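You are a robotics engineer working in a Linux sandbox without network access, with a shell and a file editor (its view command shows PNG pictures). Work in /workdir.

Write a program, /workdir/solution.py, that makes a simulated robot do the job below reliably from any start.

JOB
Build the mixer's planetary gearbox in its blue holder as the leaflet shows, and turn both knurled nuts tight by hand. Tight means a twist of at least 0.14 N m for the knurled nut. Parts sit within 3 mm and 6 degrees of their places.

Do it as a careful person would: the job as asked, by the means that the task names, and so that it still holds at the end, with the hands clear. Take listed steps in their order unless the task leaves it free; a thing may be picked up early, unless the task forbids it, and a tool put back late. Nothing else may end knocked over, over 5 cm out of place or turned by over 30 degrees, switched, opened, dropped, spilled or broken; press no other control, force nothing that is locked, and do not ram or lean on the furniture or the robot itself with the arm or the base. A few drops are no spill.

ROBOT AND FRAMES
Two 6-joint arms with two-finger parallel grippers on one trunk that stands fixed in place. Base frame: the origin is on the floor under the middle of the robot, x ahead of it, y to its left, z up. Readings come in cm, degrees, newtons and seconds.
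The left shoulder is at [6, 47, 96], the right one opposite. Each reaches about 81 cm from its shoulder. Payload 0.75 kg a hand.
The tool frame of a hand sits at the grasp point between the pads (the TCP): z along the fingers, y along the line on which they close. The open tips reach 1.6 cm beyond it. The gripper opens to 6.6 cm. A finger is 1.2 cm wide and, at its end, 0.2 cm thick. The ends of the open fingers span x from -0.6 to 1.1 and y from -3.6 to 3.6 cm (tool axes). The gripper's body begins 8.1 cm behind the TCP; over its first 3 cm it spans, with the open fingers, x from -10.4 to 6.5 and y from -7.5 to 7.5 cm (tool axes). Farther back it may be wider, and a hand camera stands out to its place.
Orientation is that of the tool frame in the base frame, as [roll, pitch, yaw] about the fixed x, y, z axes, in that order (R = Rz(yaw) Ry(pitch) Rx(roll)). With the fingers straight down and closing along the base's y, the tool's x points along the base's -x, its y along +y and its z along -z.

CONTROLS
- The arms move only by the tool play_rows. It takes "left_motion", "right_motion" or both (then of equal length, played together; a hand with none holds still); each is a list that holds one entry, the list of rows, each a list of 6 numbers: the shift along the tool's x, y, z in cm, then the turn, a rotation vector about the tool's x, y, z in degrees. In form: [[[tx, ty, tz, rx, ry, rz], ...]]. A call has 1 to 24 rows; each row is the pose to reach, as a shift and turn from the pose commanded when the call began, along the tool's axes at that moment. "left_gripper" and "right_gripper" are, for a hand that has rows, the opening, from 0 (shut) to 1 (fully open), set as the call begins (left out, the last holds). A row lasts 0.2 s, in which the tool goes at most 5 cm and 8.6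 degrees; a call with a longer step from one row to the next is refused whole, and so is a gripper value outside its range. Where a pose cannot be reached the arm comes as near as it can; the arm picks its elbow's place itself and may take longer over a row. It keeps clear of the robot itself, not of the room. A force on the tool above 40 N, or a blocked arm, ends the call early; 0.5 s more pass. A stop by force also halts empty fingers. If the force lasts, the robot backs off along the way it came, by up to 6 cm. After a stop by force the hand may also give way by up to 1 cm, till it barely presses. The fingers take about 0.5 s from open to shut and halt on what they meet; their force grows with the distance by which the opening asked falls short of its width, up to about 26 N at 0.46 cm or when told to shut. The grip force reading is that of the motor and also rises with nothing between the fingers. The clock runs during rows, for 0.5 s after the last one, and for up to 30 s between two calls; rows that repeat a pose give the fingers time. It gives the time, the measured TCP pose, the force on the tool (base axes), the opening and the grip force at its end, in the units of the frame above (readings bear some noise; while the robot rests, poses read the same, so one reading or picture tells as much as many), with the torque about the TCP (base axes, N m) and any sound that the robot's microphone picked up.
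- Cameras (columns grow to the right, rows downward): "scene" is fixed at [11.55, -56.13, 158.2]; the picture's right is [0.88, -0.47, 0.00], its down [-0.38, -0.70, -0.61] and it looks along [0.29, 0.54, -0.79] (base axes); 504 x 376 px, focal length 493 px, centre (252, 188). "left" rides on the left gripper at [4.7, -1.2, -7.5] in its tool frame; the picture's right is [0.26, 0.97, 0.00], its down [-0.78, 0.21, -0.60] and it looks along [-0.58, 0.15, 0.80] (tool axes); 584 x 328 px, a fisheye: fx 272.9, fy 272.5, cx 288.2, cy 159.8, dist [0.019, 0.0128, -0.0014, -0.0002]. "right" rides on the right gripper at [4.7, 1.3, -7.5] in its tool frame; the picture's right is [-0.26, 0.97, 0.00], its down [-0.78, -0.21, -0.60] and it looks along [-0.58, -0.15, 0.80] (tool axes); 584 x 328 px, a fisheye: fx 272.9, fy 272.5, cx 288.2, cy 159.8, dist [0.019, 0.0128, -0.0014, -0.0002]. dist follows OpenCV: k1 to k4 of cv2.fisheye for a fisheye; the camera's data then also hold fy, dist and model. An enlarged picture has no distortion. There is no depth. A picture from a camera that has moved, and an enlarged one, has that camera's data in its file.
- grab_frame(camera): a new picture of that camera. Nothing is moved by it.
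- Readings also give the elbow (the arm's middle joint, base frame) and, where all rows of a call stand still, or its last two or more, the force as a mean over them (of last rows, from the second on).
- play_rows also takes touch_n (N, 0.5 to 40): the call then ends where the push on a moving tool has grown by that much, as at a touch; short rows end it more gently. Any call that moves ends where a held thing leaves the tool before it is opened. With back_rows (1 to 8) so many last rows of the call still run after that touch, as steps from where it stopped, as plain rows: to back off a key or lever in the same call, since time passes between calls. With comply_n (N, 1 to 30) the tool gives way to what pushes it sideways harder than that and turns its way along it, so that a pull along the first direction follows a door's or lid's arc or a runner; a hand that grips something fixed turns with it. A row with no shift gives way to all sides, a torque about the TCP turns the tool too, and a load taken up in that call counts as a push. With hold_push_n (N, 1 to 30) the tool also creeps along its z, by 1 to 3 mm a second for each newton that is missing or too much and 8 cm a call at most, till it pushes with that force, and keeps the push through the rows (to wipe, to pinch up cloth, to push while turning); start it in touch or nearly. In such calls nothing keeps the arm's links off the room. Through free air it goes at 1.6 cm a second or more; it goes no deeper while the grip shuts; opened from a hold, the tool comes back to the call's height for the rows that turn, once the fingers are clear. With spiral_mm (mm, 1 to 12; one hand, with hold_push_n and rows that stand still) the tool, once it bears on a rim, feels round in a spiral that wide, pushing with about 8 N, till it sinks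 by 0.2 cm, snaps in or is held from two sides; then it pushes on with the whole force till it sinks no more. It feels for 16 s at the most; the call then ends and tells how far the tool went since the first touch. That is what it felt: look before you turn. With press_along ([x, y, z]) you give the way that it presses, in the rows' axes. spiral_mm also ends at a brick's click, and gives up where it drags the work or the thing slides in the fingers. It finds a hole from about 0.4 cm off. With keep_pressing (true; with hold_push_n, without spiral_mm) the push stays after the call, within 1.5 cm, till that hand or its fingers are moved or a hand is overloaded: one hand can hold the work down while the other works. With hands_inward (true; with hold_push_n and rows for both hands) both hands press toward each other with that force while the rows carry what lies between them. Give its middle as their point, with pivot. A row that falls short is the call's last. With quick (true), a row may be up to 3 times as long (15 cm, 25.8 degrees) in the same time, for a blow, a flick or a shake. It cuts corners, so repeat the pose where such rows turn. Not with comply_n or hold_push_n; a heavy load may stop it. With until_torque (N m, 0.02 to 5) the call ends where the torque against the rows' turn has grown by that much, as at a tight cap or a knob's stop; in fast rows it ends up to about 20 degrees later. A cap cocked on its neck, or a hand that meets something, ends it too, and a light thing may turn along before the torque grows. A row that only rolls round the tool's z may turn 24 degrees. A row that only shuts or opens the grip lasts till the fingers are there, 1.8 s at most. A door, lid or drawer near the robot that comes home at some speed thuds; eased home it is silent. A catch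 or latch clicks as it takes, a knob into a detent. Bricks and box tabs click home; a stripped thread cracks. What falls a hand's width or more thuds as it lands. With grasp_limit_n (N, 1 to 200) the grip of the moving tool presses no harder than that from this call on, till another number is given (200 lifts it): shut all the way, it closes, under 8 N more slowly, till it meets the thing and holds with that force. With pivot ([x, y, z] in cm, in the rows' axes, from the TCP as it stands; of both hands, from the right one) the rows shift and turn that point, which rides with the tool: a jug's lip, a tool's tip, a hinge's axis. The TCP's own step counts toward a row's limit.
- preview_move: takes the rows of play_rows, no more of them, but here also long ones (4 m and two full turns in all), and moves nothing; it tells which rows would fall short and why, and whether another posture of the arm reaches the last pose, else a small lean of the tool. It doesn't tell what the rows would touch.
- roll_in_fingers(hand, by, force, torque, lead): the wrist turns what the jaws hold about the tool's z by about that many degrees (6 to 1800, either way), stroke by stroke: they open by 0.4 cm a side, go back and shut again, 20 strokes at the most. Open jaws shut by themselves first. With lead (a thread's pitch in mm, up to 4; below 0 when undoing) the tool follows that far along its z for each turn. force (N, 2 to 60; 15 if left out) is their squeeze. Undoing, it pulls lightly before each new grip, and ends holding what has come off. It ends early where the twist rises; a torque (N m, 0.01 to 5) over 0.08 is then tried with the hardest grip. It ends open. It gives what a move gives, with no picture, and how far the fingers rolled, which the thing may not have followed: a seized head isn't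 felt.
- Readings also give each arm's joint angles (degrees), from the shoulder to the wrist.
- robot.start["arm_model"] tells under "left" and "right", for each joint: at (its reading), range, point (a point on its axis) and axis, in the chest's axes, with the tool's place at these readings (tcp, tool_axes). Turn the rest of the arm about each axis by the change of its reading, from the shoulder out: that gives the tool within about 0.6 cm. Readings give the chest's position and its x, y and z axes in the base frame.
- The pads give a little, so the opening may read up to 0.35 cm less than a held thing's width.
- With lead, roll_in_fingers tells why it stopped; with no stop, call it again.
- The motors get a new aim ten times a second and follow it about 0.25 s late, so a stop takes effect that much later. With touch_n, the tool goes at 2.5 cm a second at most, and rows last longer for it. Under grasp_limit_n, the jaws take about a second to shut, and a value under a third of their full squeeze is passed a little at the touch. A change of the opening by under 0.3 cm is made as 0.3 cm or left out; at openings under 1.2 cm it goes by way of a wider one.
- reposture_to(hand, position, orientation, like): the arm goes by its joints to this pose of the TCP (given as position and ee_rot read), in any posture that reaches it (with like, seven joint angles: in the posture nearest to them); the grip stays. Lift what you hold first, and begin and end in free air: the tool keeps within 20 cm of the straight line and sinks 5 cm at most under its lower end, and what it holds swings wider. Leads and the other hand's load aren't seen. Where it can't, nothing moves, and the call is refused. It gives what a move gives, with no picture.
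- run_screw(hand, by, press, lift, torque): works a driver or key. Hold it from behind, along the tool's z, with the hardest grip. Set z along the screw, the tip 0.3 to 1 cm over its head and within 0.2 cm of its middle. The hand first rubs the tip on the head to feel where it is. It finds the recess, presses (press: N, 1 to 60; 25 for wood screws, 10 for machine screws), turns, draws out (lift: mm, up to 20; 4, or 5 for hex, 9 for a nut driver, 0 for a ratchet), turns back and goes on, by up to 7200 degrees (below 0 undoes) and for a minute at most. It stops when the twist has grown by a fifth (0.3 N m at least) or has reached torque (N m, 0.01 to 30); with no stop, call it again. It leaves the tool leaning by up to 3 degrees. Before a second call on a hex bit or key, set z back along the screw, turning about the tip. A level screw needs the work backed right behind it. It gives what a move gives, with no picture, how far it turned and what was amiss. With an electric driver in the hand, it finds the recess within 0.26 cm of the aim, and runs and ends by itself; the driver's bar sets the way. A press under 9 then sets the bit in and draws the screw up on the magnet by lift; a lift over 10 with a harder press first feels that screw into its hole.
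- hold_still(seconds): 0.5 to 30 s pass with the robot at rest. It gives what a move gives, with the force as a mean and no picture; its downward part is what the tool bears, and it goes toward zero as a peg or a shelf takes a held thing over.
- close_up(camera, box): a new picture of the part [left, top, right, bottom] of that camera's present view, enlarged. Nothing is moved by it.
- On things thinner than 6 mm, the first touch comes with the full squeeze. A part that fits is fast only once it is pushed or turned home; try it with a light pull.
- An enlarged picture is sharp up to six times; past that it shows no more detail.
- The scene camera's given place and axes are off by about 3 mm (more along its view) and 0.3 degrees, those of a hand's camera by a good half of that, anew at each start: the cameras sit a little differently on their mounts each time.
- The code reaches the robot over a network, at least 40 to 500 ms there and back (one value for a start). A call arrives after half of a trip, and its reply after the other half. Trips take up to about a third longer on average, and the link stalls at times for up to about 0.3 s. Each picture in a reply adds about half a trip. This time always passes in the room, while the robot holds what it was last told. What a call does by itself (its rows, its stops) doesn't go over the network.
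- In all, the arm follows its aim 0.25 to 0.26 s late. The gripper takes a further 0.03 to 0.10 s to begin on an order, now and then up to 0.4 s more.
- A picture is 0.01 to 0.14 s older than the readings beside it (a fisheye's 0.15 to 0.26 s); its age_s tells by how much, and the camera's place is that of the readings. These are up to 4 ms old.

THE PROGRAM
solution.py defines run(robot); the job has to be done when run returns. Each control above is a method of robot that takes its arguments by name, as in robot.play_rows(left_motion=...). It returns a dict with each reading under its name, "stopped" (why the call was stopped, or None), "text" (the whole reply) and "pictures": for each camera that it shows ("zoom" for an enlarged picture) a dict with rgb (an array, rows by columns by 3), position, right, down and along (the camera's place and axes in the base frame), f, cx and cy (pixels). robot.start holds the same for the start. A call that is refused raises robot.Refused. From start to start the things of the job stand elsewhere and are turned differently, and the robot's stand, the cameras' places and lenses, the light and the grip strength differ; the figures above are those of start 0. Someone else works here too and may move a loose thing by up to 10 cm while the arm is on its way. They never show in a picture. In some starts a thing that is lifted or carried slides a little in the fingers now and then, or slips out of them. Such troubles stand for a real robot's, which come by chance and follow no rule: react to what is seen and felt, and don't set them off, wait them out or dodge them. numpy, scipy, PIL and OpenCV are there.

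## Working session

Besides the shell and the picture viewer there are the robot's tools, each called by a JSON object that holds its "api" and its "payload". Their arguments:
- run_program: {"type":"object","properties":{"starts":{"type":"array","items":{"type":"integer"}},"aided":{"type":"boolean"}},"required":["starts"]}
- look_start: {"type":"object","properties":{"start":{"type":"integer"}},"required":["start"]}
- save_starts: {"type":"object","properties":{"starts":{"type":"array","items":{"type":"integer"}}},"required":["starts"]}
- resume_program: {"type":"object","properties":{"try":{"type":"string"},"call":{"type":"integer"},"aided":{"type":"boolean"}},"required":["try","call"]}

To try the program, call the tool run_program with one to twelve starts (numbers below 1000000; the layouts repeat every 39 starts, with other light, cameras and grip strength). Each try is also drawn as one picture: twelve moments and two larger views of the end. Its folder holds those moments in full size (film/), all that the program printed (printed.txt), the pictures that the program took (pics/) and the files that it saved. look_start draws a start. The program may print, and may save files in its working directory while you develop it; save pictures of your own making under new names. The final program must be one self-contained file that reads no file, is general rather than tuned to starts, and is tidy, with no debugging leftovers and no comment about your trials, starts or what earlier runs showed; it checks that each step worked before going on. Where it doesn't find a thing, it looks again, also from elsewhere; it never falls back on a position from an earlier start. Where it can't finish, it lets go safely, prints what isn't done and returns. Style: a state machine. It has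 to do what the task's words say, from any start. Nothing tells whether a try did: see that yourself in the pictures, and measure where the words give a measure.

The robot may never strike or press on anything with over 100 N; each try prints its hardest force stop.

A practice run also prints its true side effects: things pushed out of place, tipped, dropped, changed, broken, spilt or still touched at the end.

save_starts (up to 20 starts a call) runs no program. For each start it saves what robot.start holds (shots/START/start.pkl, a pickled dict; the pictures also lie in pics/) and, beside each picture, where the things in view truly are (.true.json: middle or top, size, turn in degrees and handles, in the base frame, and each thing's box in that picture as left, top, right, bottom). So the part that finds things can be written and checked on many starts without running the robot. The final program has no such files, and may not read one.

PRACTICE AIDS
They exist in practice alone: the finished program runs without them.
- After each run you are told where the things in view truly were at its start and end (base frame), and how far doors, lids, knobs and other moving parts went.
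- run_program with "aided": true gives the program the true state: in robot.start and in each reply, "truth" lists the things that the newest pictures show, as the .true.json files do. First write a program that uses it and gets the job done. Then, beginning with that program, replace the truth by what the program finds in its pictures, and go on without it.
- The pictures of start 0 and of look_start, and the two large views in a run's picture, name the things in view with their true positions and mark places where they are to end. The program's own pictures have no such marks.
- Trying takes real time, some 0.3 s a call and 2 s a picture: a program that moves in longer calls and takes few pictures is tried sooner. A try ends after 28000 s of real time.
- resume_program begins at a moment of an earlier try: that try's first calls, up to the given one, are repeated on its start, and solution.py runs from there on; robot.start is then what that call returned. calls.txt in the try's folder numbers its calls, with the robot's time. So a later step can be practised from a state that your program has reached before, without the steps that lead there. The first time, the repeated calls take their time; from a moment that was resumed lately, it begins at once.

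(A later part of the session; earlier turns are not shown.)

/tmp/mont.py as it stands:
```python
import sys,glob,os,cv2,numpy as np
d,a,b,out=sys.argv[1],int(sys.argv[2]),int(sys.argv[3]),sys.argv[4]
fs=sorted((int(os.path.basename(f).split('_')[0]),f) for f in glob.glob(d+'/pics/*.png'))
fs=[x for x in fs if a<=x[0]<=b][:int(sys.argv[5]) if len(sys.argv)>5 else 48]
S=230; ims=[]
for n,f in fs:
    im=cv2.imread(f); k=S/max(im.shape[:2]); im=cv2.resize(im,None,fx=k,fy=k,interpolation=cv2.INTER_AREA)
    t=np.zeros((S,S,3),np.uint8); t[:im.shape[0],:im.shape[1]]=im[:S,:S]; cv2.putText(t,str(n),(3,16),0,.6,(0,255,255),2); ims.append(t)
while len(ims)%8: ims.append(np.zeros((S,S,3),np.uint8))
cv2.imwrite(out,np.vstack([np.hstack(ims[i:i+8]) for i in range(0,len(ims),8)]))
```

View /tmp/m35.png

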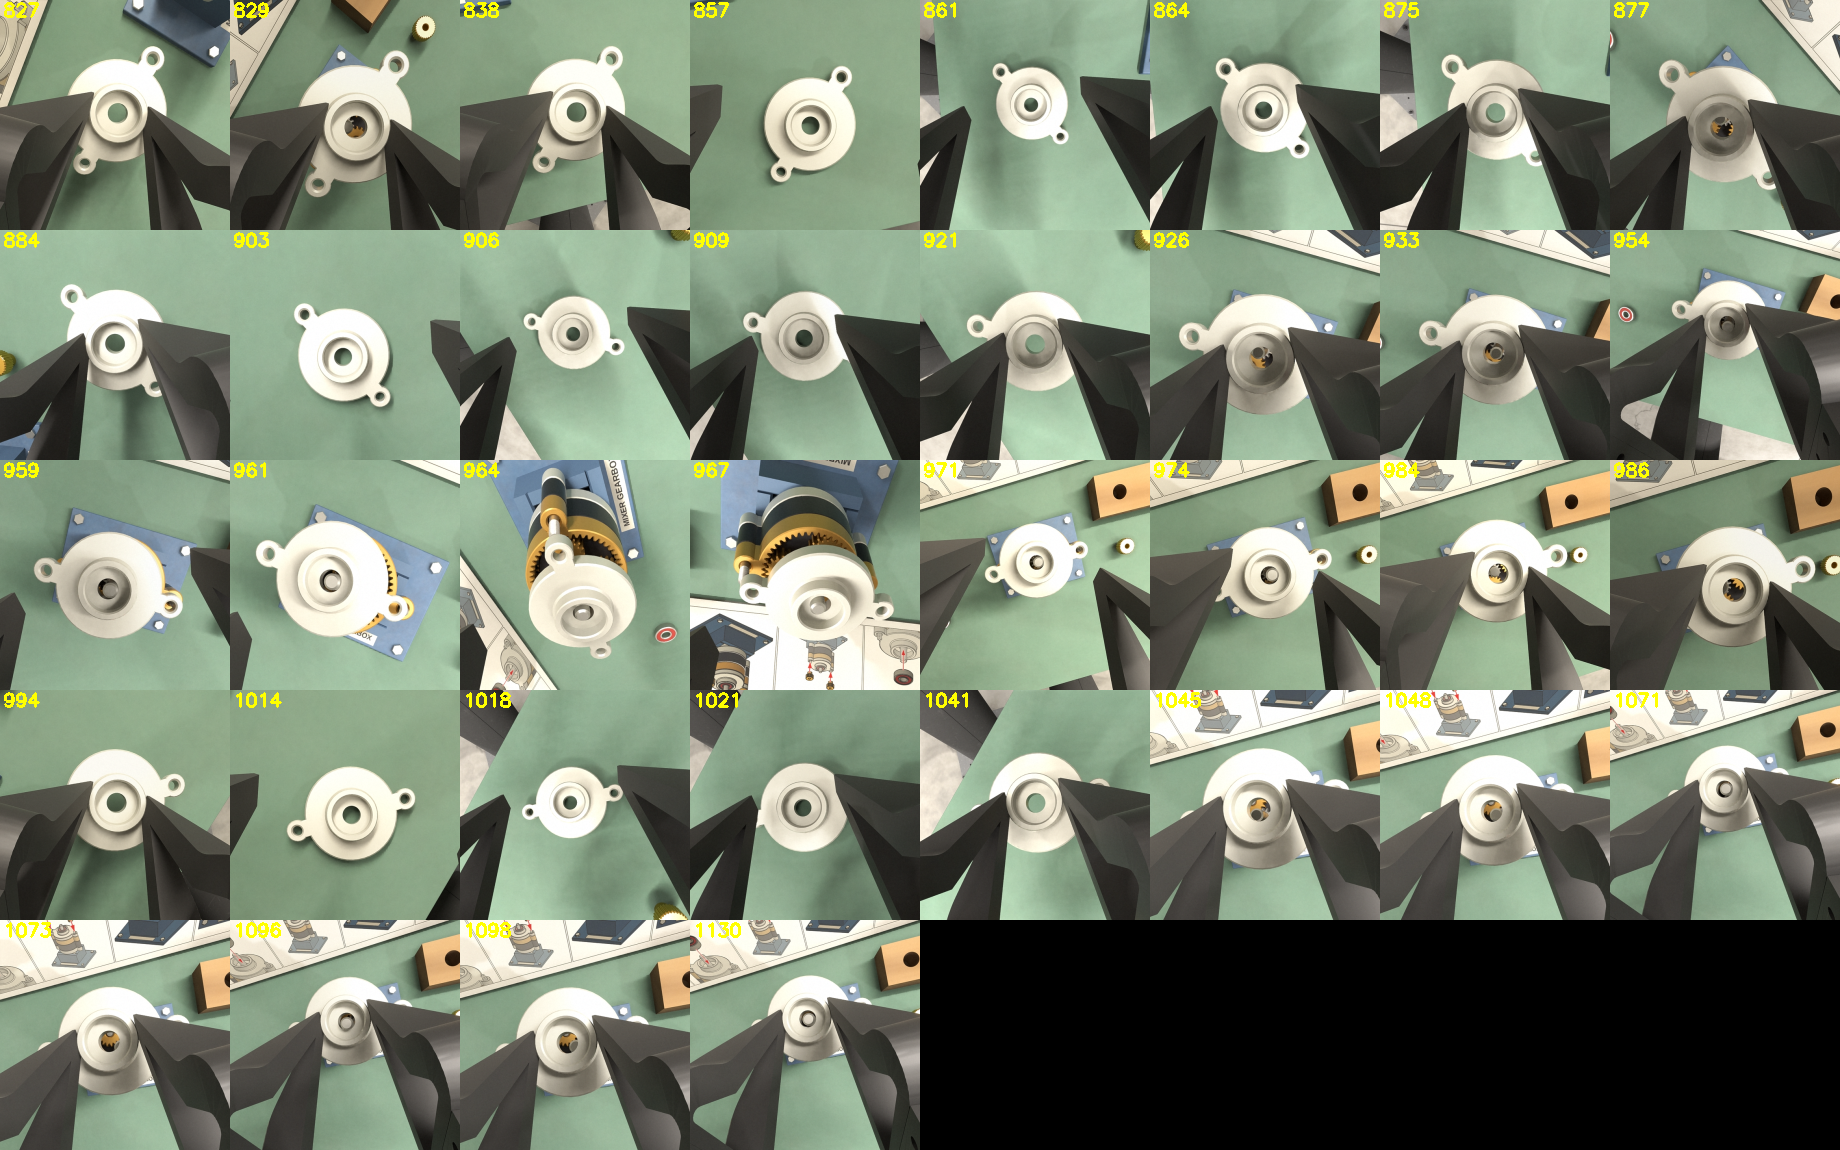

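View /tmp/m205.png

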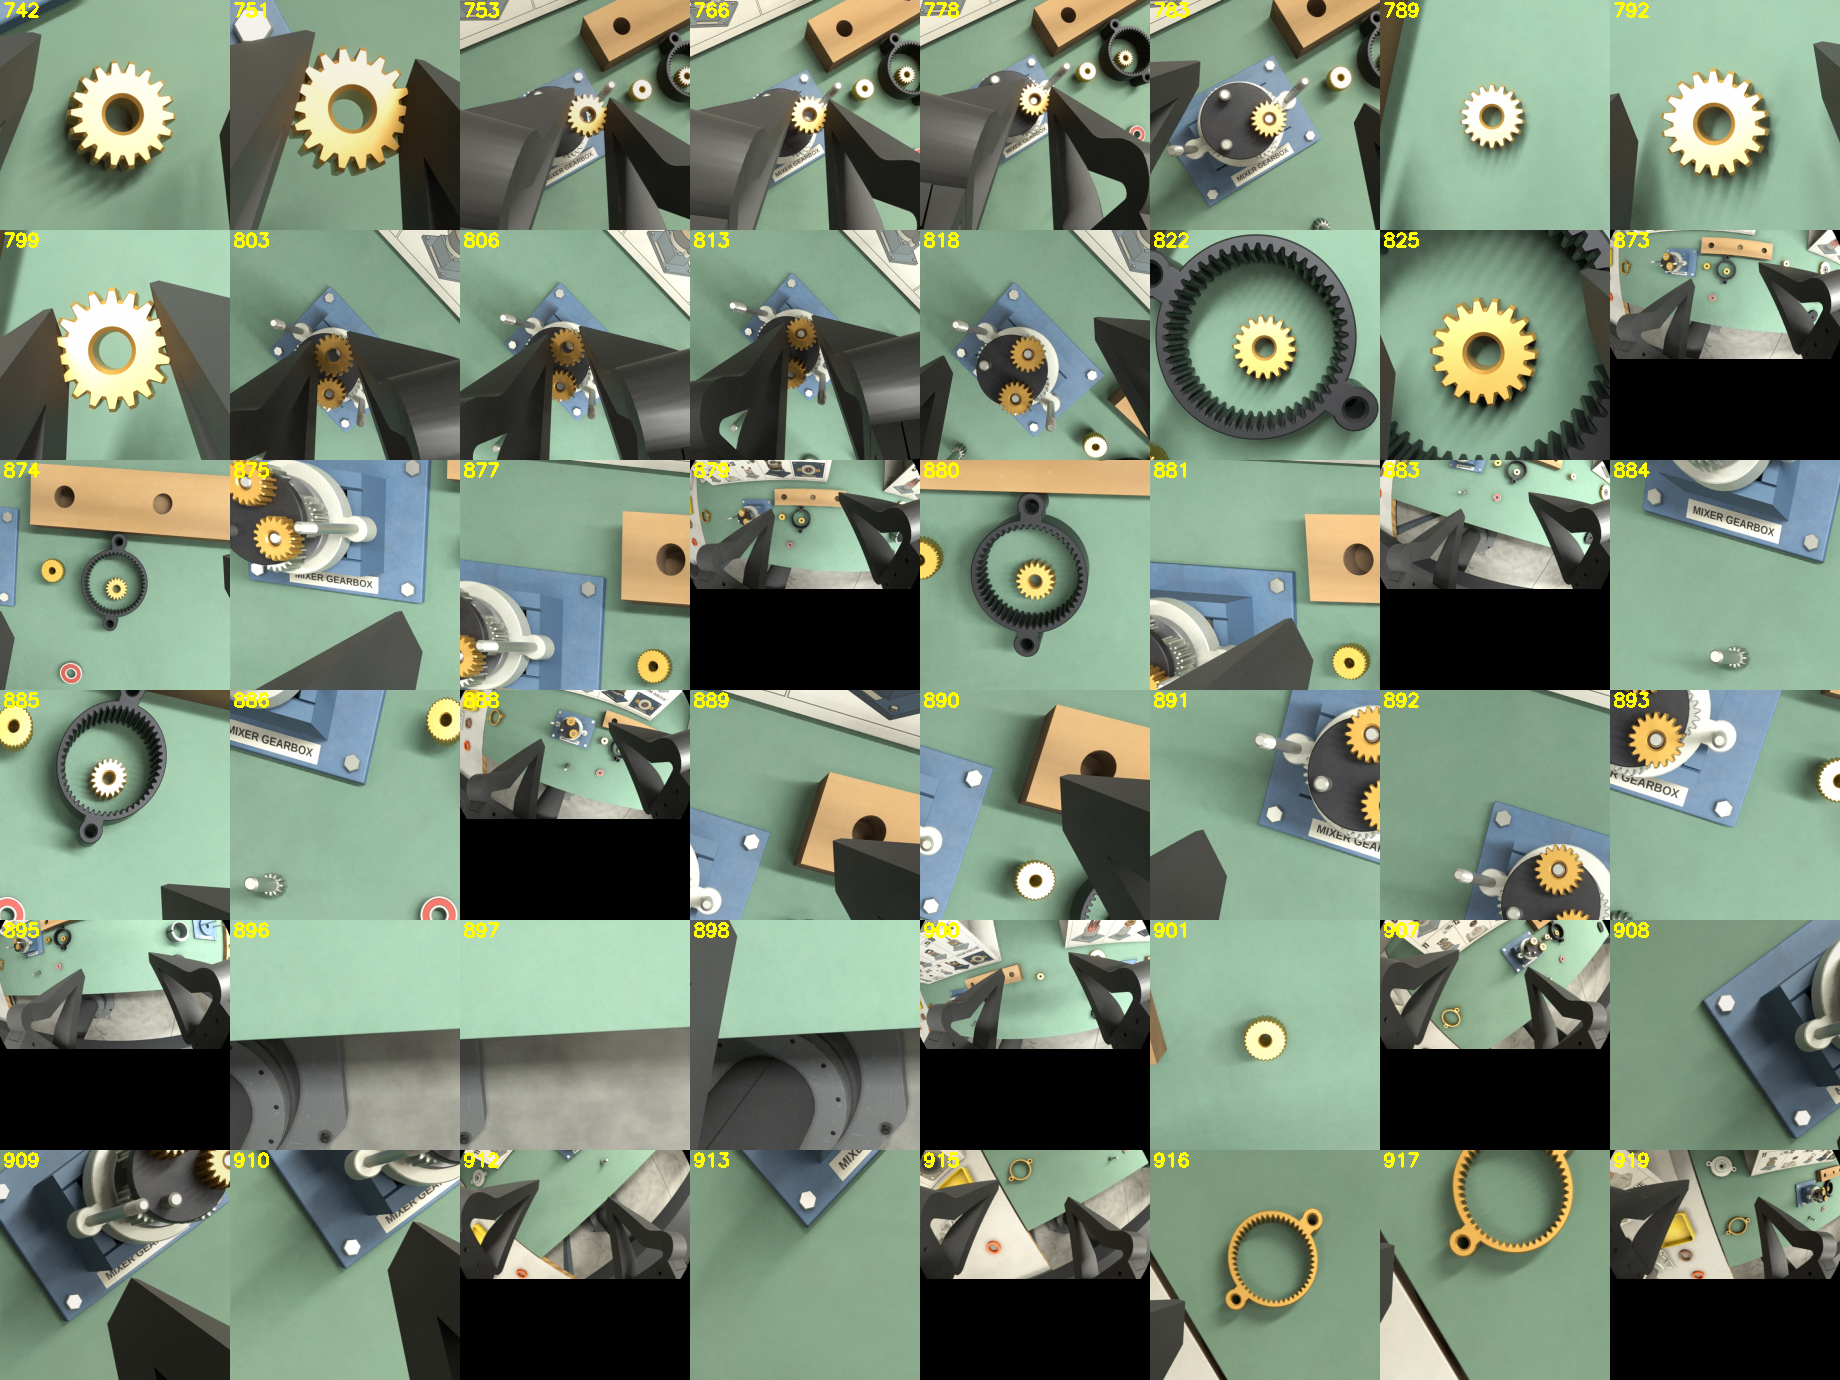

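```bash
cd /workdir; python3 /tmp/mont.py runs/063_start205 520 741 /tmp/m205.png 56; python3 /tmp/mont.py runs/063_start35 760 829 /tmp/m35.png 16; sed -n 342,392p src/h_job.py; sed -n 548,572p src/h_job.py; grep -n "def sight_gearbox\|def fit_gearbox\|def resting_spread\|def fit_caught\|def fit_part" src/*.py
```

```text
        self.check_grip(self.look_at_held())
        return State.INSERT if plan.fits else State.SET_DOWN

    def look_at_held(self):
        kind = self.plan.thing.kind
        return self.arm.look(kind.middle(self.arm.tool @ self.grip), kind.size * 0.55 + 0.8)

    def follow_grip(self, view):
        """Follow the part in the fingers: by a little, or by more if it has clearly slid."""
        arm, thing, kind = self.arm, self.plan.thing, self.plan.thing.kind
        held = arm.tool @ self.grip
        spread = spread_of([0.1, 0.1, 0.03], 0.2)
        spread[3:, 3:] += 9 * bool(kind.period) * np.outer(held[:3, 2], held[:3, 2])
        match, frame = refine([view], kind, held, spread, reach=0.15)
        slid = refine([view], kind, held, spread_of(0.3, [4, 4, 6]), search=0.7)
        if max(match, slid[0]) < 0.55 or slid[0] > match + 0.08:
            slid = best([slid, fit_slid(view, kind, held, arm.tool)])
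        note("grip", match, gap(frame, held), *(("SLID", slid[0], gap(slid[1], held)) if slid[0] > match + 0.08 else ()))
        if slid[0] > match + 0.08:
            match, frame = slid
        if match > 0.4:
            thing.frame, self.grip = frame, inverse(arm.tool) @ frame
        return match > 0.4

    def check_grip(self, view):
        if not (self.arm.holds(self.plan.thing.kind) and self.follow_grip(view)):
            raise Trouble(f"the {self.plan.thing.kind.name} is not in the fingers as it should be")

    # Putting it in -----------------------------------------------------------------------------

    def sight_gearbox(self, height, search=0.0):
        """Look at the gearbox; correct how the arm stands to it, and how its parts have turned. Once
        the arm knows about where it stands, a poor match, as of a tilted gearbox, changes nothing."""
        arm, thing = self.arm, self.plan.thing
        point = self.seat[:3, 3] + UP * height
        view = arm.look(point, 5.5)
        in_front = [(thing.kind.shape, thing.frame if self.grip is None else arm.tool @ self.grip, 0.08)]
        for reach in (search, search + 1):
            match, motion, frames = fit_gearbox(view, self.world.holder, self.built, in_front, point, reach)
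            if match > (0.3 if search else 0.42):
                arm.correct(motion, view)
                for part, frame in zip(self.built, frames):
                    part.frame = pose([*frame[:2, 3], part.frame[2, 3]], yaw=yaw_of(frame))
                return view
        if search:
            raise Trouble("the gearbox does not look as it should")
        return view

    def carrying_to(self, goal, height):
        """The tool's pose that holds the part so high over its goal."""
        plan, kind = self.plan, self.plan.thing.kind
        return State.SEARCH if self.setbacks < PATIENCE else State.GIVE_UP

    def set_down(self):
        """Put the held part on the bench, feeling for it."""
        arm, plan, kind = self.arm, self.plan, self.plan.thing.kind
        self.go(arm, self.carrying_to(plan.goal, 3))
        self.follow_grip(self.look_at_held())
        arm.slide(self.carrying_to(plan.goal, 1.5), 0.4)
        arm.settle(self.carrying_to(plan.goal, 1.2), self.grip[:3, 3], 0.3)
        free = [arm.force[2]]
        trace = []
        for _ in range(30):
            miss = arm.miss(self.carrying_to(plan.goal, -1), self.grip[:3, 3])
            trace.append("%.2f/%.0f" % (-1 - miss[2], arm.force[2]))
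            if miss[2] > 0 or (miss[2] > -1.7 and arm.force[2] > np.median(free[:4]) + 4):
                break
            free.append(arm.force[2])
            arm.approach(np.r_[0, 0, -0.2, miss[3:]], self.grip[:3, 3])
        note("set down", *trace)
        arm.relax()
        self.let_go(self.world.laid_down(kind, arm.tool @ self.grip))
        self.locate(0.8)
        self.plan, plan.thing.set_aside = None, True
        if kind is CARRIER_BY_SHAFT:
            plan.thing.kind = OUTPUT_CARRIER
src/g_see.py:102:def fit_gearbox(view, holder, built, in_front, point, search):
src/g_see.py:125:def resting_spread(kind, frame, shift, rise):
src/g_see.py:141:def fit_part(view, kind, frame, spread, others=(), search=0.0):
src/g_see.py:159:def fit_caught(views, kind, seat, entry, others):
src/h_job.py:372:    def sight_gearbox(self, height, search=0.0):
```

View /tmp/m205.png

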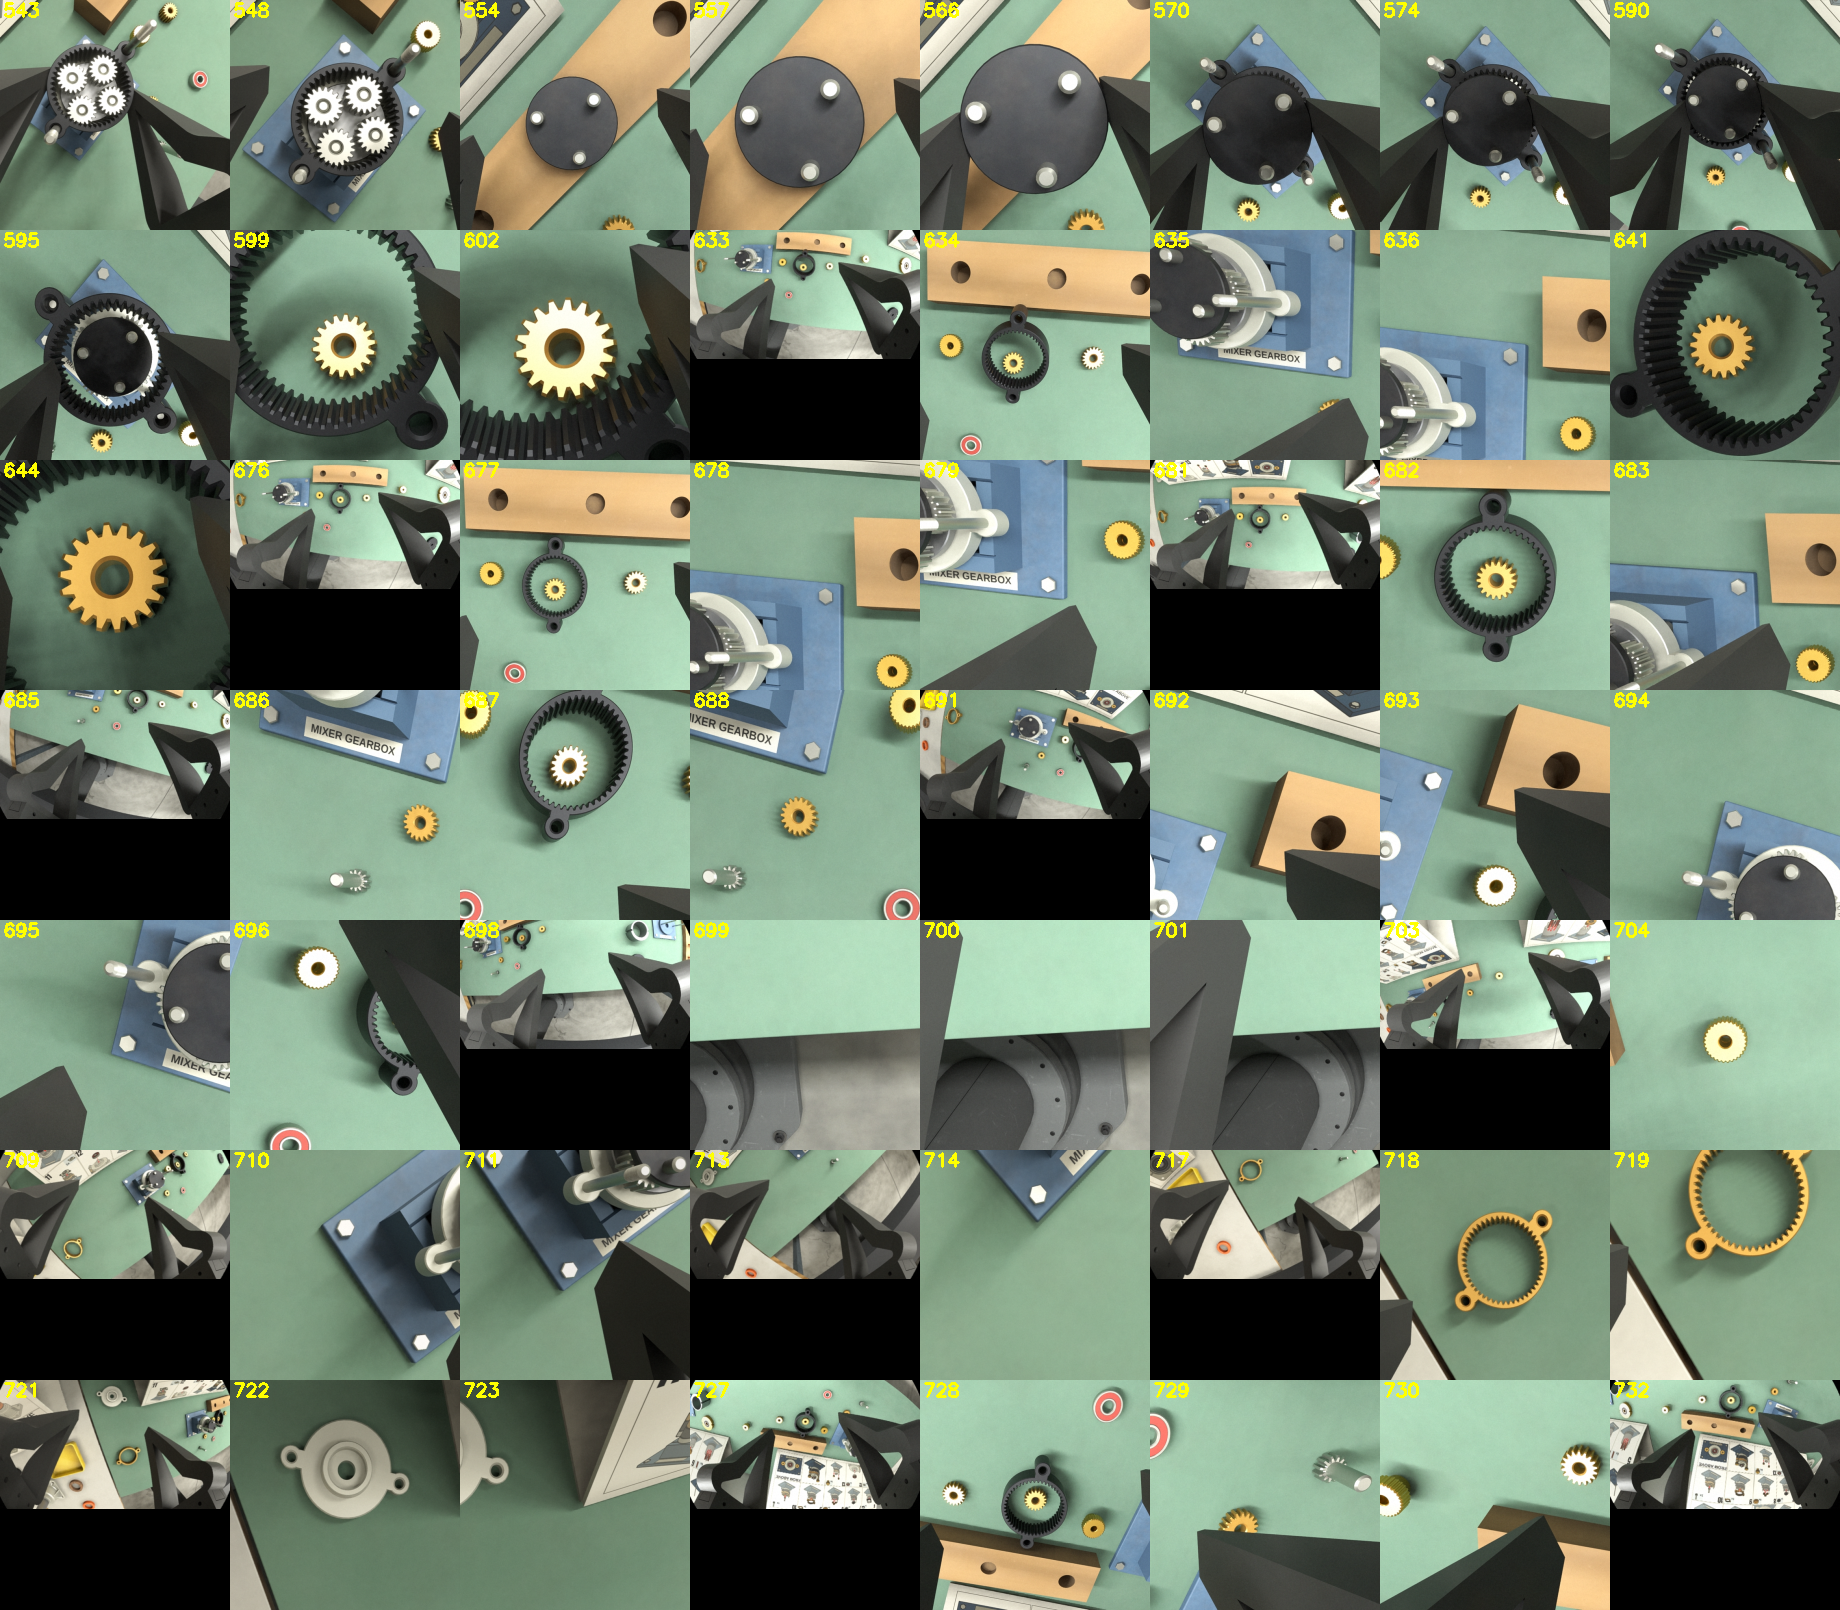

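View /tmp/m35.png

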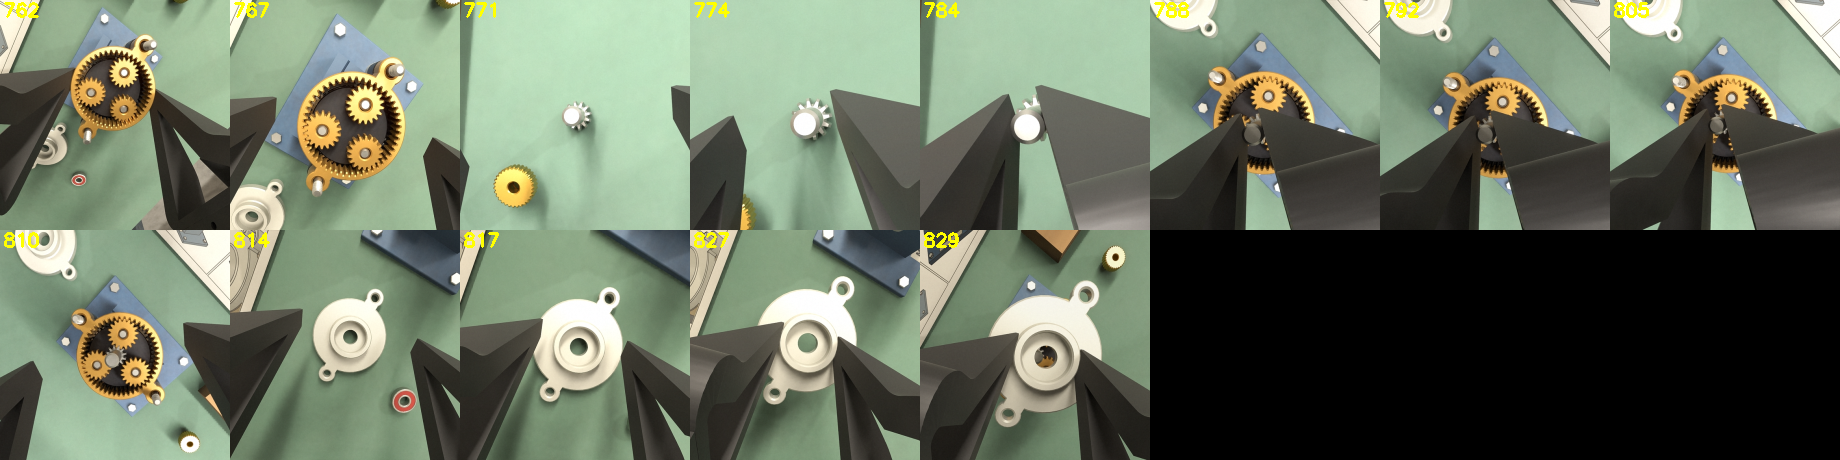

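```bash
cd /workdir; sed -n 98,124p src/g_see.py; sed -n 204,300p src/f_world.py; grep -n "^BLACK_CARRIER\|^COVER\|^TALL_RING\|^SHORT_RING" -A1 src/d_parts.py; grep -n "def black_carrier_shape\|def ring_shape" -A9 src/d_parts.py; sed -n 12,28p src/h_job.py; for d in runs/05[79]_*; do echo $d $(grep -a "== end cover" $d/notes.txt | cut -c1-60) $(grep -a -A22 "== end cover" $d/notes.txt | grep -a "gearbox" | awk '{print $3"/"$4}' | head -4); done
```

```text
    return best(map(tried, angles))[1]


def fit_gearbox(view, holder, built, in_front, point, search):
    """How well the gearbox matches a view, the motion by which it appears moved, and its parts'
    poses. It has some play in its holder, and the carrier on top turns freely with its planets."""
    motion, parts = np.eye(4), [replace(thing) for thing in built]
    casing = [thing for thing in parts if thing.kind.eared]
    carriers = [[thing for thing in parts[carrier:] if not thing.kind.eared]
                for carrier, covered in ((2, 7), (8, 13)) if carrier < len(parts) <= covered]
    for search in (search, 0):
        bodies = [(HOLDER, motion @ holder)] + [thing.body for thing in parts]
        found = fit([view], bodies, point, spread_of(0.4, 0.7), in_front, search, 0.25)
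        note("gearbox", found.match, found.count, gap(found.motion @ pose(point), pose(point)))
        motion = found.motion @ motion
        move(parts, found.motion)
        others = [*in_front, (HOLDER, motion @ holder, 0)]
        if casing:
            move(parts, find_turn(view, casing, parts, others, (0, -3, 3), 1, 0.15))
        for group in carriers:
            move(group, find_turn(view, group, parts, others, range(-40, 41, 8), 3, 0.12))
        if found.match > 0.5:
            break
    return found.match, motion, [inverse(motion) @ thing.frame for thing in parts]


def tool_for(kind, frame, lean, yaw):
    """The tool's pose that holds a part in this pose, with the fingertips clear of what it lies on."""
    tool = (frame if kind.eared else unspun(frame)) @ grasp(kind, lean, yaw)
    if tipped(frame):
        tips = carry(tool, TIP_CORNERS)[:, 2].min()
        return shifted(tool, UP * max(0, kind.heights(frame)[0] + 0.12 - tips))
    return tool


def squared(grip, kind):
    """Where the shutting pads bring a part that stands so in the tool's frame."""
    pinch = carry(grip, UP * (kind.grip + 0.3))
    tilt = np.cross(grip[:3, 2], grip[:3, 2] * (1, 0, 1)) / RAD
    return nudge(np.r_[0, -pinch[1], 0, tilt], pinch) @ grip


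def stances(world, arm, thing, frame, opening, rise, leans=LEANS):
    """The cost of each lean and yaw at which the arm can hold a part in this pose."""
    kind, costs = thing.kind, {}
    points = world.obstacles(carry(frame, UP * kind.grip), thing)
    if kind.eared or kind is CARRIER_BY_SHAFT:
        wider = length(kind.shape.skin[:, :2]) > kind.width / 2 + 0.15
        points = np.vstack([points, carry(frame, kind.shape.skin[wider])])
    # Only under a wide part that lies on its side is there room for one finger to be the lower.
    yaws = [yaw for yaw in range(0, 360, 10)
            if kind.eared or not on_its_side(frame) or abs(wrap(yaw, 180)) <= 30 * (kind.size > 4)]
    for lean, yaw in itertools.product(leans, yaws):
        tool = tool_for(kind, frame, lean, yaw)
        strain = max(arm.strain(tool), arm.strain(shifted(tool, UP * rise)))
        if strain < 1:
            room = min(world.clearance(tool, width, points)
                       for width in {opening, kind.width if kind.eared else opening})
            if room > 0.03:
                costs[lean, yaw] = 2 * strain ** 2 + 12 * max(0, 0.6 - room) ** 2 + awkward(tool)
    return costs


def grasp_cost(world, arms, thing, frame):
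    """The cost of the easiest way to take a part in this pose."""
    leans = range(-140, 141, 10) if tipped(frame) else LEANS
    return min((cost for arm in arms for cost in
                stances(world, arm, thing, frame, open_for(thing.kind), 5, leans).values()), default=np.inf)


def hemmed_in(world, arms, thing):
    """Whether the gearbox, as it grows, would leave the fingers too little room at a part."""
    if thing.set_aside or length((thing.middle - world.holder[:3, 3])[:2]) > 13:
        return False
    now, later = (grasp_cost(bench, arms, thing, thing.frame) for bench in (world, world.finished()))
    return later >= now + 2.5


def lean_of(tool):
    return math.atan2(-tool[2, 0], -tool[2, 2]) / RAD


def awkward(tool):
    """The camera sees best from straight above, and the fingers hold best when upright."""
    lean = lean_of(tool)
    return (((lean + 26) / 40) ** 2 + (lean / 32) ** 2) / 2 + 6 * tool[2, 1] ** 2


@dataclass
class Plan:
    arm: Arm
    thing: Thing
    goal: np.ndarray
    lean: float
    pick_yaw: float
    place_yaw: float
    cost: float = 0.0
    fits: bool = False  # whether the part goes into the gearbox, or is only set aside
    drags: bool = False  # whether it is slid along the bench, and not taken

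    def likeness(self, other):
        turns = wrap(np.array([self.pick_yaw - other.pick_yaw, self.place_yaw - other.place_yaw]))
        apart = ((self.lean - other.lean) / 15) ** 2 + (turns / 40) ** 2
        return (self.arm is other.arm) * np.exp(-apart).sum()


def cheapest(plans):
    return min(filter(None, plans), key=lambda plan: plan.cost, default=None)


def plan_transfer(world, arms, thing, start, goal, rise, failed, held=None):
    """The easiest way, unlike the failed ones, to take a part, unless it is held, to the goal."""
    kind, plans = thing.kind, []
    leans = [lean for lean in range(-150, 151, 5)
             if all(abs(abs(lean) - tilt_of(frame)) < 53 + 10 * tipped(start) for frame in (start, goal))]
    for arm in arms:
        if held:
            picks = {(held.lean, held.pick_yaw): 0}
        else:
            picks = stances(world, arm, thing, start, open_for(kind), 5, leans)
        places = stances(world, arm, thing, goal, kind.width + 0.5, rise, sorted({lean for lean, _ in picks}))
        for (lean, pick_yaw), (same, place_yaw) in itertools.product(picks, places):
            if lean == same and not (kind.eared and (pick_yaw - place_yaw) % 180):
157:TALL_RING = Kind("tall black ring gear", ring_shape(2.0), "black",
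158-                 2.0, 5.6, 0.7, 180, eared=True, reversible=True)
159:BLACK_CARRIER = Kind("black planet carrier", carrier_shape(3, 1.36, 1.77, 2.6, (0.65, 0.1, 1.36)), "black",
160-                     2.6, 4.3, 1.25, 120, lying=(42, 180))
--
163:SHORT_RING = Kind("short bronze ring gear", ring_shape(1.4), "bronze",
164-                  1.4, 5.6, 0.3, 180, eared=True, reversible=True)
--
166:COVER = Kind("end cover", cover_shape(), "steel", 1.58, 2.94, 0.85, 180, eared=True)
167-SMALL_BEARING = Kind("small bearing", bearing_shape(1.1, 0.7, 0.4, (0.58, 0.985)), "red",
45:def ring_shape(height):
46-    return add_ears(Shape().drum(2.8, 0, height, 2.35), 0, height)
47-
48-
49-def cover_shape():
50-    shape = add_ears(Shape().drum(2.8, 0, 0.7, 0.55), 0, 0.7).drum(1.47, 0.7, 1.58, 1.12)
51-    return shape.circle(1.2, 1.58).circle(0.55, 0.88)
52-
53-
54-def carrier_shape(pins, low, high, top, *shaft):
    release: float  # the height at which the fingers have to let go


STEPS = [
    Step(HOUSING, None, (0, 0, 2.4), 1.2, 0),
    Step(LARGE_BEARING, 0, (0, 0, 1.7), 0.9, 0.5),
    Step(OUTPUT_CARRIER, 0, (0, 0, -1.6), 4.2, 0.3),
    *(Step(STEEL_PLANET, 2, (*at, 4.85), 1.15, 0.7) for at in pin_places(4)),
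    Step(TALL_RING, 0, (0, 0, 2.6), 4.9, 0),
    Step(BLACK_CARRIER, 2, (0, 0, 4.9), 1.15, 0.2),
    *(Step(BRONZE_PLANET, 8, (*at, 1.77), 0.83, 0.3) for at in pin_places(3)),
    Step(SHORT_RING, 0, (0, 0, 4.6), 2.9, 0),
    Step(PINION, 8, (0, 0, 1.77), 0.9, 0),
    Step(COVER, 0, (0, 0, 6.0), 2.85, 0),
    Step(SMALL_BEARING, 14, (0, 0, 0.88), 1.95, 0.55),
    *(Step(NUT, 0, (*at, 6.8), 0.72, 0.5) for at in STUDS),
]
runs/057_start20 742: == end cover left -25 140 140 0.62 [44.81 22.27 74.79] 0.67/63 0.68/71 0.67/141 0.65/206
runs/057_start21
runs/057_start22 810: == end cover left -20 110 110 1.41 [60.91 33.28 74.79] 0.77/77 0.74/76 0.70/170 0.73/203
runs/057_start23 683: == end cover left -30 90 270 1.40 [64.68 36.09 74.79] 0.66/61 0.72/60 0.62/169 0.70/208
runs/057_start24 763: == end cover left -15 160 340 0.30 [34.93 11.91 74.79] 0.75/120 0.66/80 0.74/271 0.71/391
runs/057_start25 758: == end cover left -25 230 50 1.27 ASIDE [64.61 18.13 74 799: == end cover right -20 70 70 0.56 [43.9 4.87 74.79] 0.74/83 0.63/77 0.63/186 0.60/193
runs/057_start26
runs/057_start27 765: == end cover left -25 330 330 0.63 [60.8 28.56 74.79] 0.70/70 0.60/77 0.60/137 0.71/195
runs/059_start28 708: == end cover left -30 330 150 1.80 [60.67 23.68 74.79] 0.73/50 0.55/61 0.77/111 0.67/187
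runs/059_start29 803: == end cover left -25 340 160 0.62 [55.05 16.52 74.79] 0.75/62 0.67/64 0.78/122 0.71/188
runs/059_start30 716: == end cover left -40 70 70 2.49 [57.9 28.25 74.79] 0 0.65/63 0.78/83 0.61/188 0.64/196
runs/059_start31 725: == end cover left -10 20 200 0.26 [52.13 38.75 74.79] 0.58/223 0.63/244 0.71/239 0.59/283
runs/059_start32 738: == end cover left -15 330 150 0.35 [51.86 28.36 74.79] 0.67/63 0.55/85 0.74/259 0.59/290
runs/059_start33 780: == end cover left -15 110 290 0.30 [47. 24.33 74.79] 0.65/106 0.62/104 0.56/261 0.58/242
runs/059_start34 740: == end cover left -10 0 0 0.26 [53.86 35.14 74.79] 0.0 0.73/135 0.73/292 0.65/308 0.61/272
runs/059_start99 872: == end cover left -30 150 330 3.25 [58.8 28.24 74.79] 0.77/78 0.62/72 0.73/111 0.52/184
```

```bash
cd /workdir; grep -n "^class View" -A118 src/c_view.py | cut -d- -f2- | cut -c1-150; grep -n "def view_of" -A12 src/e_arm.py; grep -n "self.lens" src/*.py | head; grep -n "match" src/c_view.py | head; sed -n 64,80p src/e_arm.py
```

```text
19:class View:
    """A picture with its lens, the camera's best known pose, and the tint that it gives the bench."""

    def __init__(self, picture, frame=None, bench=None):
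        self.rgb = np.asarray(picture["rgb"])
        self.frame = camera_frame(picture) if frame is None else frame
        self.focal = np.array([picture["f"], picture.get("fy", picture["f"])])
        self.centre = np.array([picture["cx"], picture["cy"]]) - 0.5
        self.fisheye = picture["dist"] if picture.get("model") == "fisheye" else None
        self.size = np.array(self.rgb.shape[1::-1])
        self.blockers = []
        self.grains = {}
        self.smooth = cv2.GaussianBlur(self.rgb.astype(np.float32), (0, 0), 0.8)
        self.bench = self.find_bench_tint() if bench is None else bench

    @property
    def eye(self):
        return self.frame[:3, 3]

    def find_bench_tint(self):
        """The commonest tint among the lighter pixels that show the middle of the bench."""
        places = np.stack(np.meshgrid(np.arange(36, 55), np.arange(-40, 23), BENCH), -1).reshape(-1, 3)
        rgb = self.sample(self.project(places)[None])[0][self.sees(places)]
        tints = tint_of(rgb[rgb.max(1) < CLIPPED])
        if len(tints) < 50:
            return np.array([-0.18, -0.18, 5.1])
        tints = tints[tints[:, 2] > np.percentile(tints[:, 2], 90) - 0.6]
        alike = length(tints[:, None, :2] - tints[:, :2]) < 0.05
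        return np.median(tints[alike[alike.sum(1).argmax()]], 0)

    def tint(self):
        """How much redder and bluer than the green bench each pixel is, and how much lighter."""
        rgb = self.smooth.copy()
        only_green = (rgb[..., 1] >= CLIPPED) & (rgb[..., ::2] < CLIPPED).all(-1)
        unclipped = ((rgb[..., ::2] + 8) / np.exp(self.bench[:2])).min(-1) - 8
        rgb[only_green, 1] = np.maximum(rgb[..., 1], unclipped)[only_green]
        tint = tint_of(rgb) - self.bench
        greenish = (length(tint[..., :2]) < 0.1) & (tint[..., 2] > -0.8)
        return tint - (np.median(tint[greenish], 0) if greenish.mean() > 0.02 else 0)

    def colours(self):
        redder, bluer, lighter = np.moveaxis(self.tint, 2, 0)
        blurred = cv2.GaussianBlur(lighter, (0, 0), 1)
        plain = np.hypot(*np.gradient(blurred)) < 0.04
        red = redder + np.minimum(bluer, 0) > 0.38
        white = self.smooth[..., 2] < self.smooth[..., 0] + 4
        return {"green": (np.hypot(redder, bluer) < 0.1) & plain,
                "blue": (bluer > 0.15) & (bluer > redder + 0.1) & ~white,
                "red": red,
                "bronze": (redder - bluer > 0.4) & ~red,
                "black": lighter < -0.5}

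    def has_colour(self, colour, shape, frame, others=(), strict=True):
        """Whether a body's pixels go with this colour. Steel may mirror something dark, so it is only
        told from black if strict."""
        pixels = self.grid[0][self.covered_by(shape, frame)]
        level = carry(frame, shape.skin.mean(0))[2]
        x, y = pixels[self.sees(self.on_level(pixels, level), others)].T
        if not len(x):
            return False
        for hue, share in (("red", 0.15), ("bronze", 0.13)):
            if self.colours[hue][y, x].mean() > share:
                return colour == hue
        lighter = np.median(self.tint[y, x, 2])
        if colour == "steel":
            return not strict or lighter > -0.78
        return colour == "black" and (not strict or lighter < -0.4)

    def grid(self):
        """Pixels spread over the picture, and the places on the bench's level that they show."""
        step = 1 if self.fisheye is not None else 2
        pixels = np.stack(np.meshgrid(*(np.arange(0, size, step) for size in self.size)), -1)
        return pixels, self.on_level(pixels, BENCH)

    def covered_by(self, shape, frame, grow=0.0):
        """Which pixels of the grid show this body."""
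        pixels, places = self.grid
        outline = self.project(carry(frame, shape.skin))
        margin = 2 + 1.5 * grow * self.scale(frame[:3, 3])
        near = ((pixels > outline.min(0) - margin) & (pixels < outline.max(0) + margin)).all(-1)
        back, beyond = inverse(frame), 2 * places[near] - self.eye
        near[near] = shape.hides(carry(back, beyond), carry(back, self.eye), grow)
        return near

    def project(self, points):
        local = (np.asarray(points, float) - self.eye) @ self.frame[:3, :3]
        if self.fisheye is None:
            return local[..., :2] / np.maximum(local[..., 2:], 1e-3) * self.focal + self.centre
        out = length(local[..., :2])[..., None] + 1e-9
        angle = np.arctan2(out, local[..., 2:])
        bent = angle * np.polyval([*self.fisheye[::-1], 1], angle ** 2)
        return local[..., :2] / out * bent * self.focal + self.centre

    def rays(self, pixels):
        flat = (np.asarray(pixels, float) - self.centre) / self.focal
        if self.fisheye is not None:
            bent = angle = length(flat)[..., None] + 1e-9
            for _ in range(6):
                angle = bent / np.polyval([*self.fisheye[::-1], 1], angle ** 2)
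            flat = flat / bent * np.tan(np.minimum(angle, 1.5))
        return unit(np.concatenate([flat, np.ones_like(flat[..., :1])], -1)) @ self.frame[:3, :3].T

    def on_level(self, pixels, z):
        rays = self.rays(pixels)
        return self.eye + rays * ((z - self.eye[2]) / np.minimum(rays[..., 2:], -1e-3))

    def inside(self, pixels, margin=0):
        return ((pixels >= margin) & (pixels <= self.size - 1 - margin)).all(-1)

    def scale(self, point):
        """Pixels to the cm at a point."""
        across = unit(np.cross(point - self.eye, self.frame[:3, 1]))
        return length(self.project(point + 0.1 * across) - self.project(point)) * 10

    def box_round(self, point, radius):
        """The square of the picture that shows what lies round a point."""
290:    def view_of(self, picture):
291-        self.angles = self.chain.nearest(camera_frame(picture) @ inverse(self.given_mount), self.angles)
292-        view = View(picture, self.tool @ self.mount, self.lens.bench)
293-        view.blockers.append((fingers(round(self.opening, 1)), self.tool, 0.06))
294-        return view
src/e_arm.py:74:        self.lens = View(robot.start["pictures"][name])
src/e_arm.py:75:        self.given_mount = self.mount = inverse(self.aim) @ self.lens.frame
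src/e_arm.py:270:        self.lens.frame = self.tool @ self.mount
src/e_arm.py:271:        reply = self.robot.close_up(camera=self.name, box=self.lens.box_round(point, radius))
src/e_arm.py:292:        view = View(picture, self.tool @ self.mount, self.lens.bench)
src/g_see.py:9:        self.lens = View(robot.start["pictures"]["scene"])
src/g_see.py:12:        return View(self.robot.grab_frame(camera="scene")["pictures"]["scene"], bench=self.lens.bench)
src/g_see.py:15:        box = self.lens.box_round(point, radius)
src/g_see.py:16:        return View(self.robot.close_up(camera="scene", box=box)["pictures"]["zoom"], bench=self.lens.bench)
219:    match: float
262:            information, pull, matches = stiffness.copy(), -stiffness @ (step + change), [np.zeros(0)]
271:                matches.append((clarity * (np.abs(misses) < 1.5)).max(1))
273:            matches = np.concatenate(matches)
275:    match = float(matches.mean()) if len(matches) else 0.0
276:    return Fit(nudge(step, pivot), match, len(matches))

class Arm:
    """One arm. Its motors lag behind their aim and the tool lies off their readings; poses given
    to it and read from it are true ones, as well as the pictures have shown them."""

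    def __init__(self, robot, name):
        self.robot, self.name = robot, name
        self.chain = Chain(robot.start["arm_model"][name], np.array(robot.start["chest position"]))
        self.note(robot.start)
        self.aim = self.chain.forward(self.angles)
        self.lens = View(robot.start["pictures"][name])
        self.given_mount = self.mount = inverse(self.aim) @ self.lens.frame
        self.offsets = np.zeros(6)
        self.correction = np.eye(4)
        self.lag = np.array([-0.1, -1.8, 0.3, 0.0, -0.5, -0.2])
        self.play = PLAY / 2
        self.asked = FULL_OPENING
```

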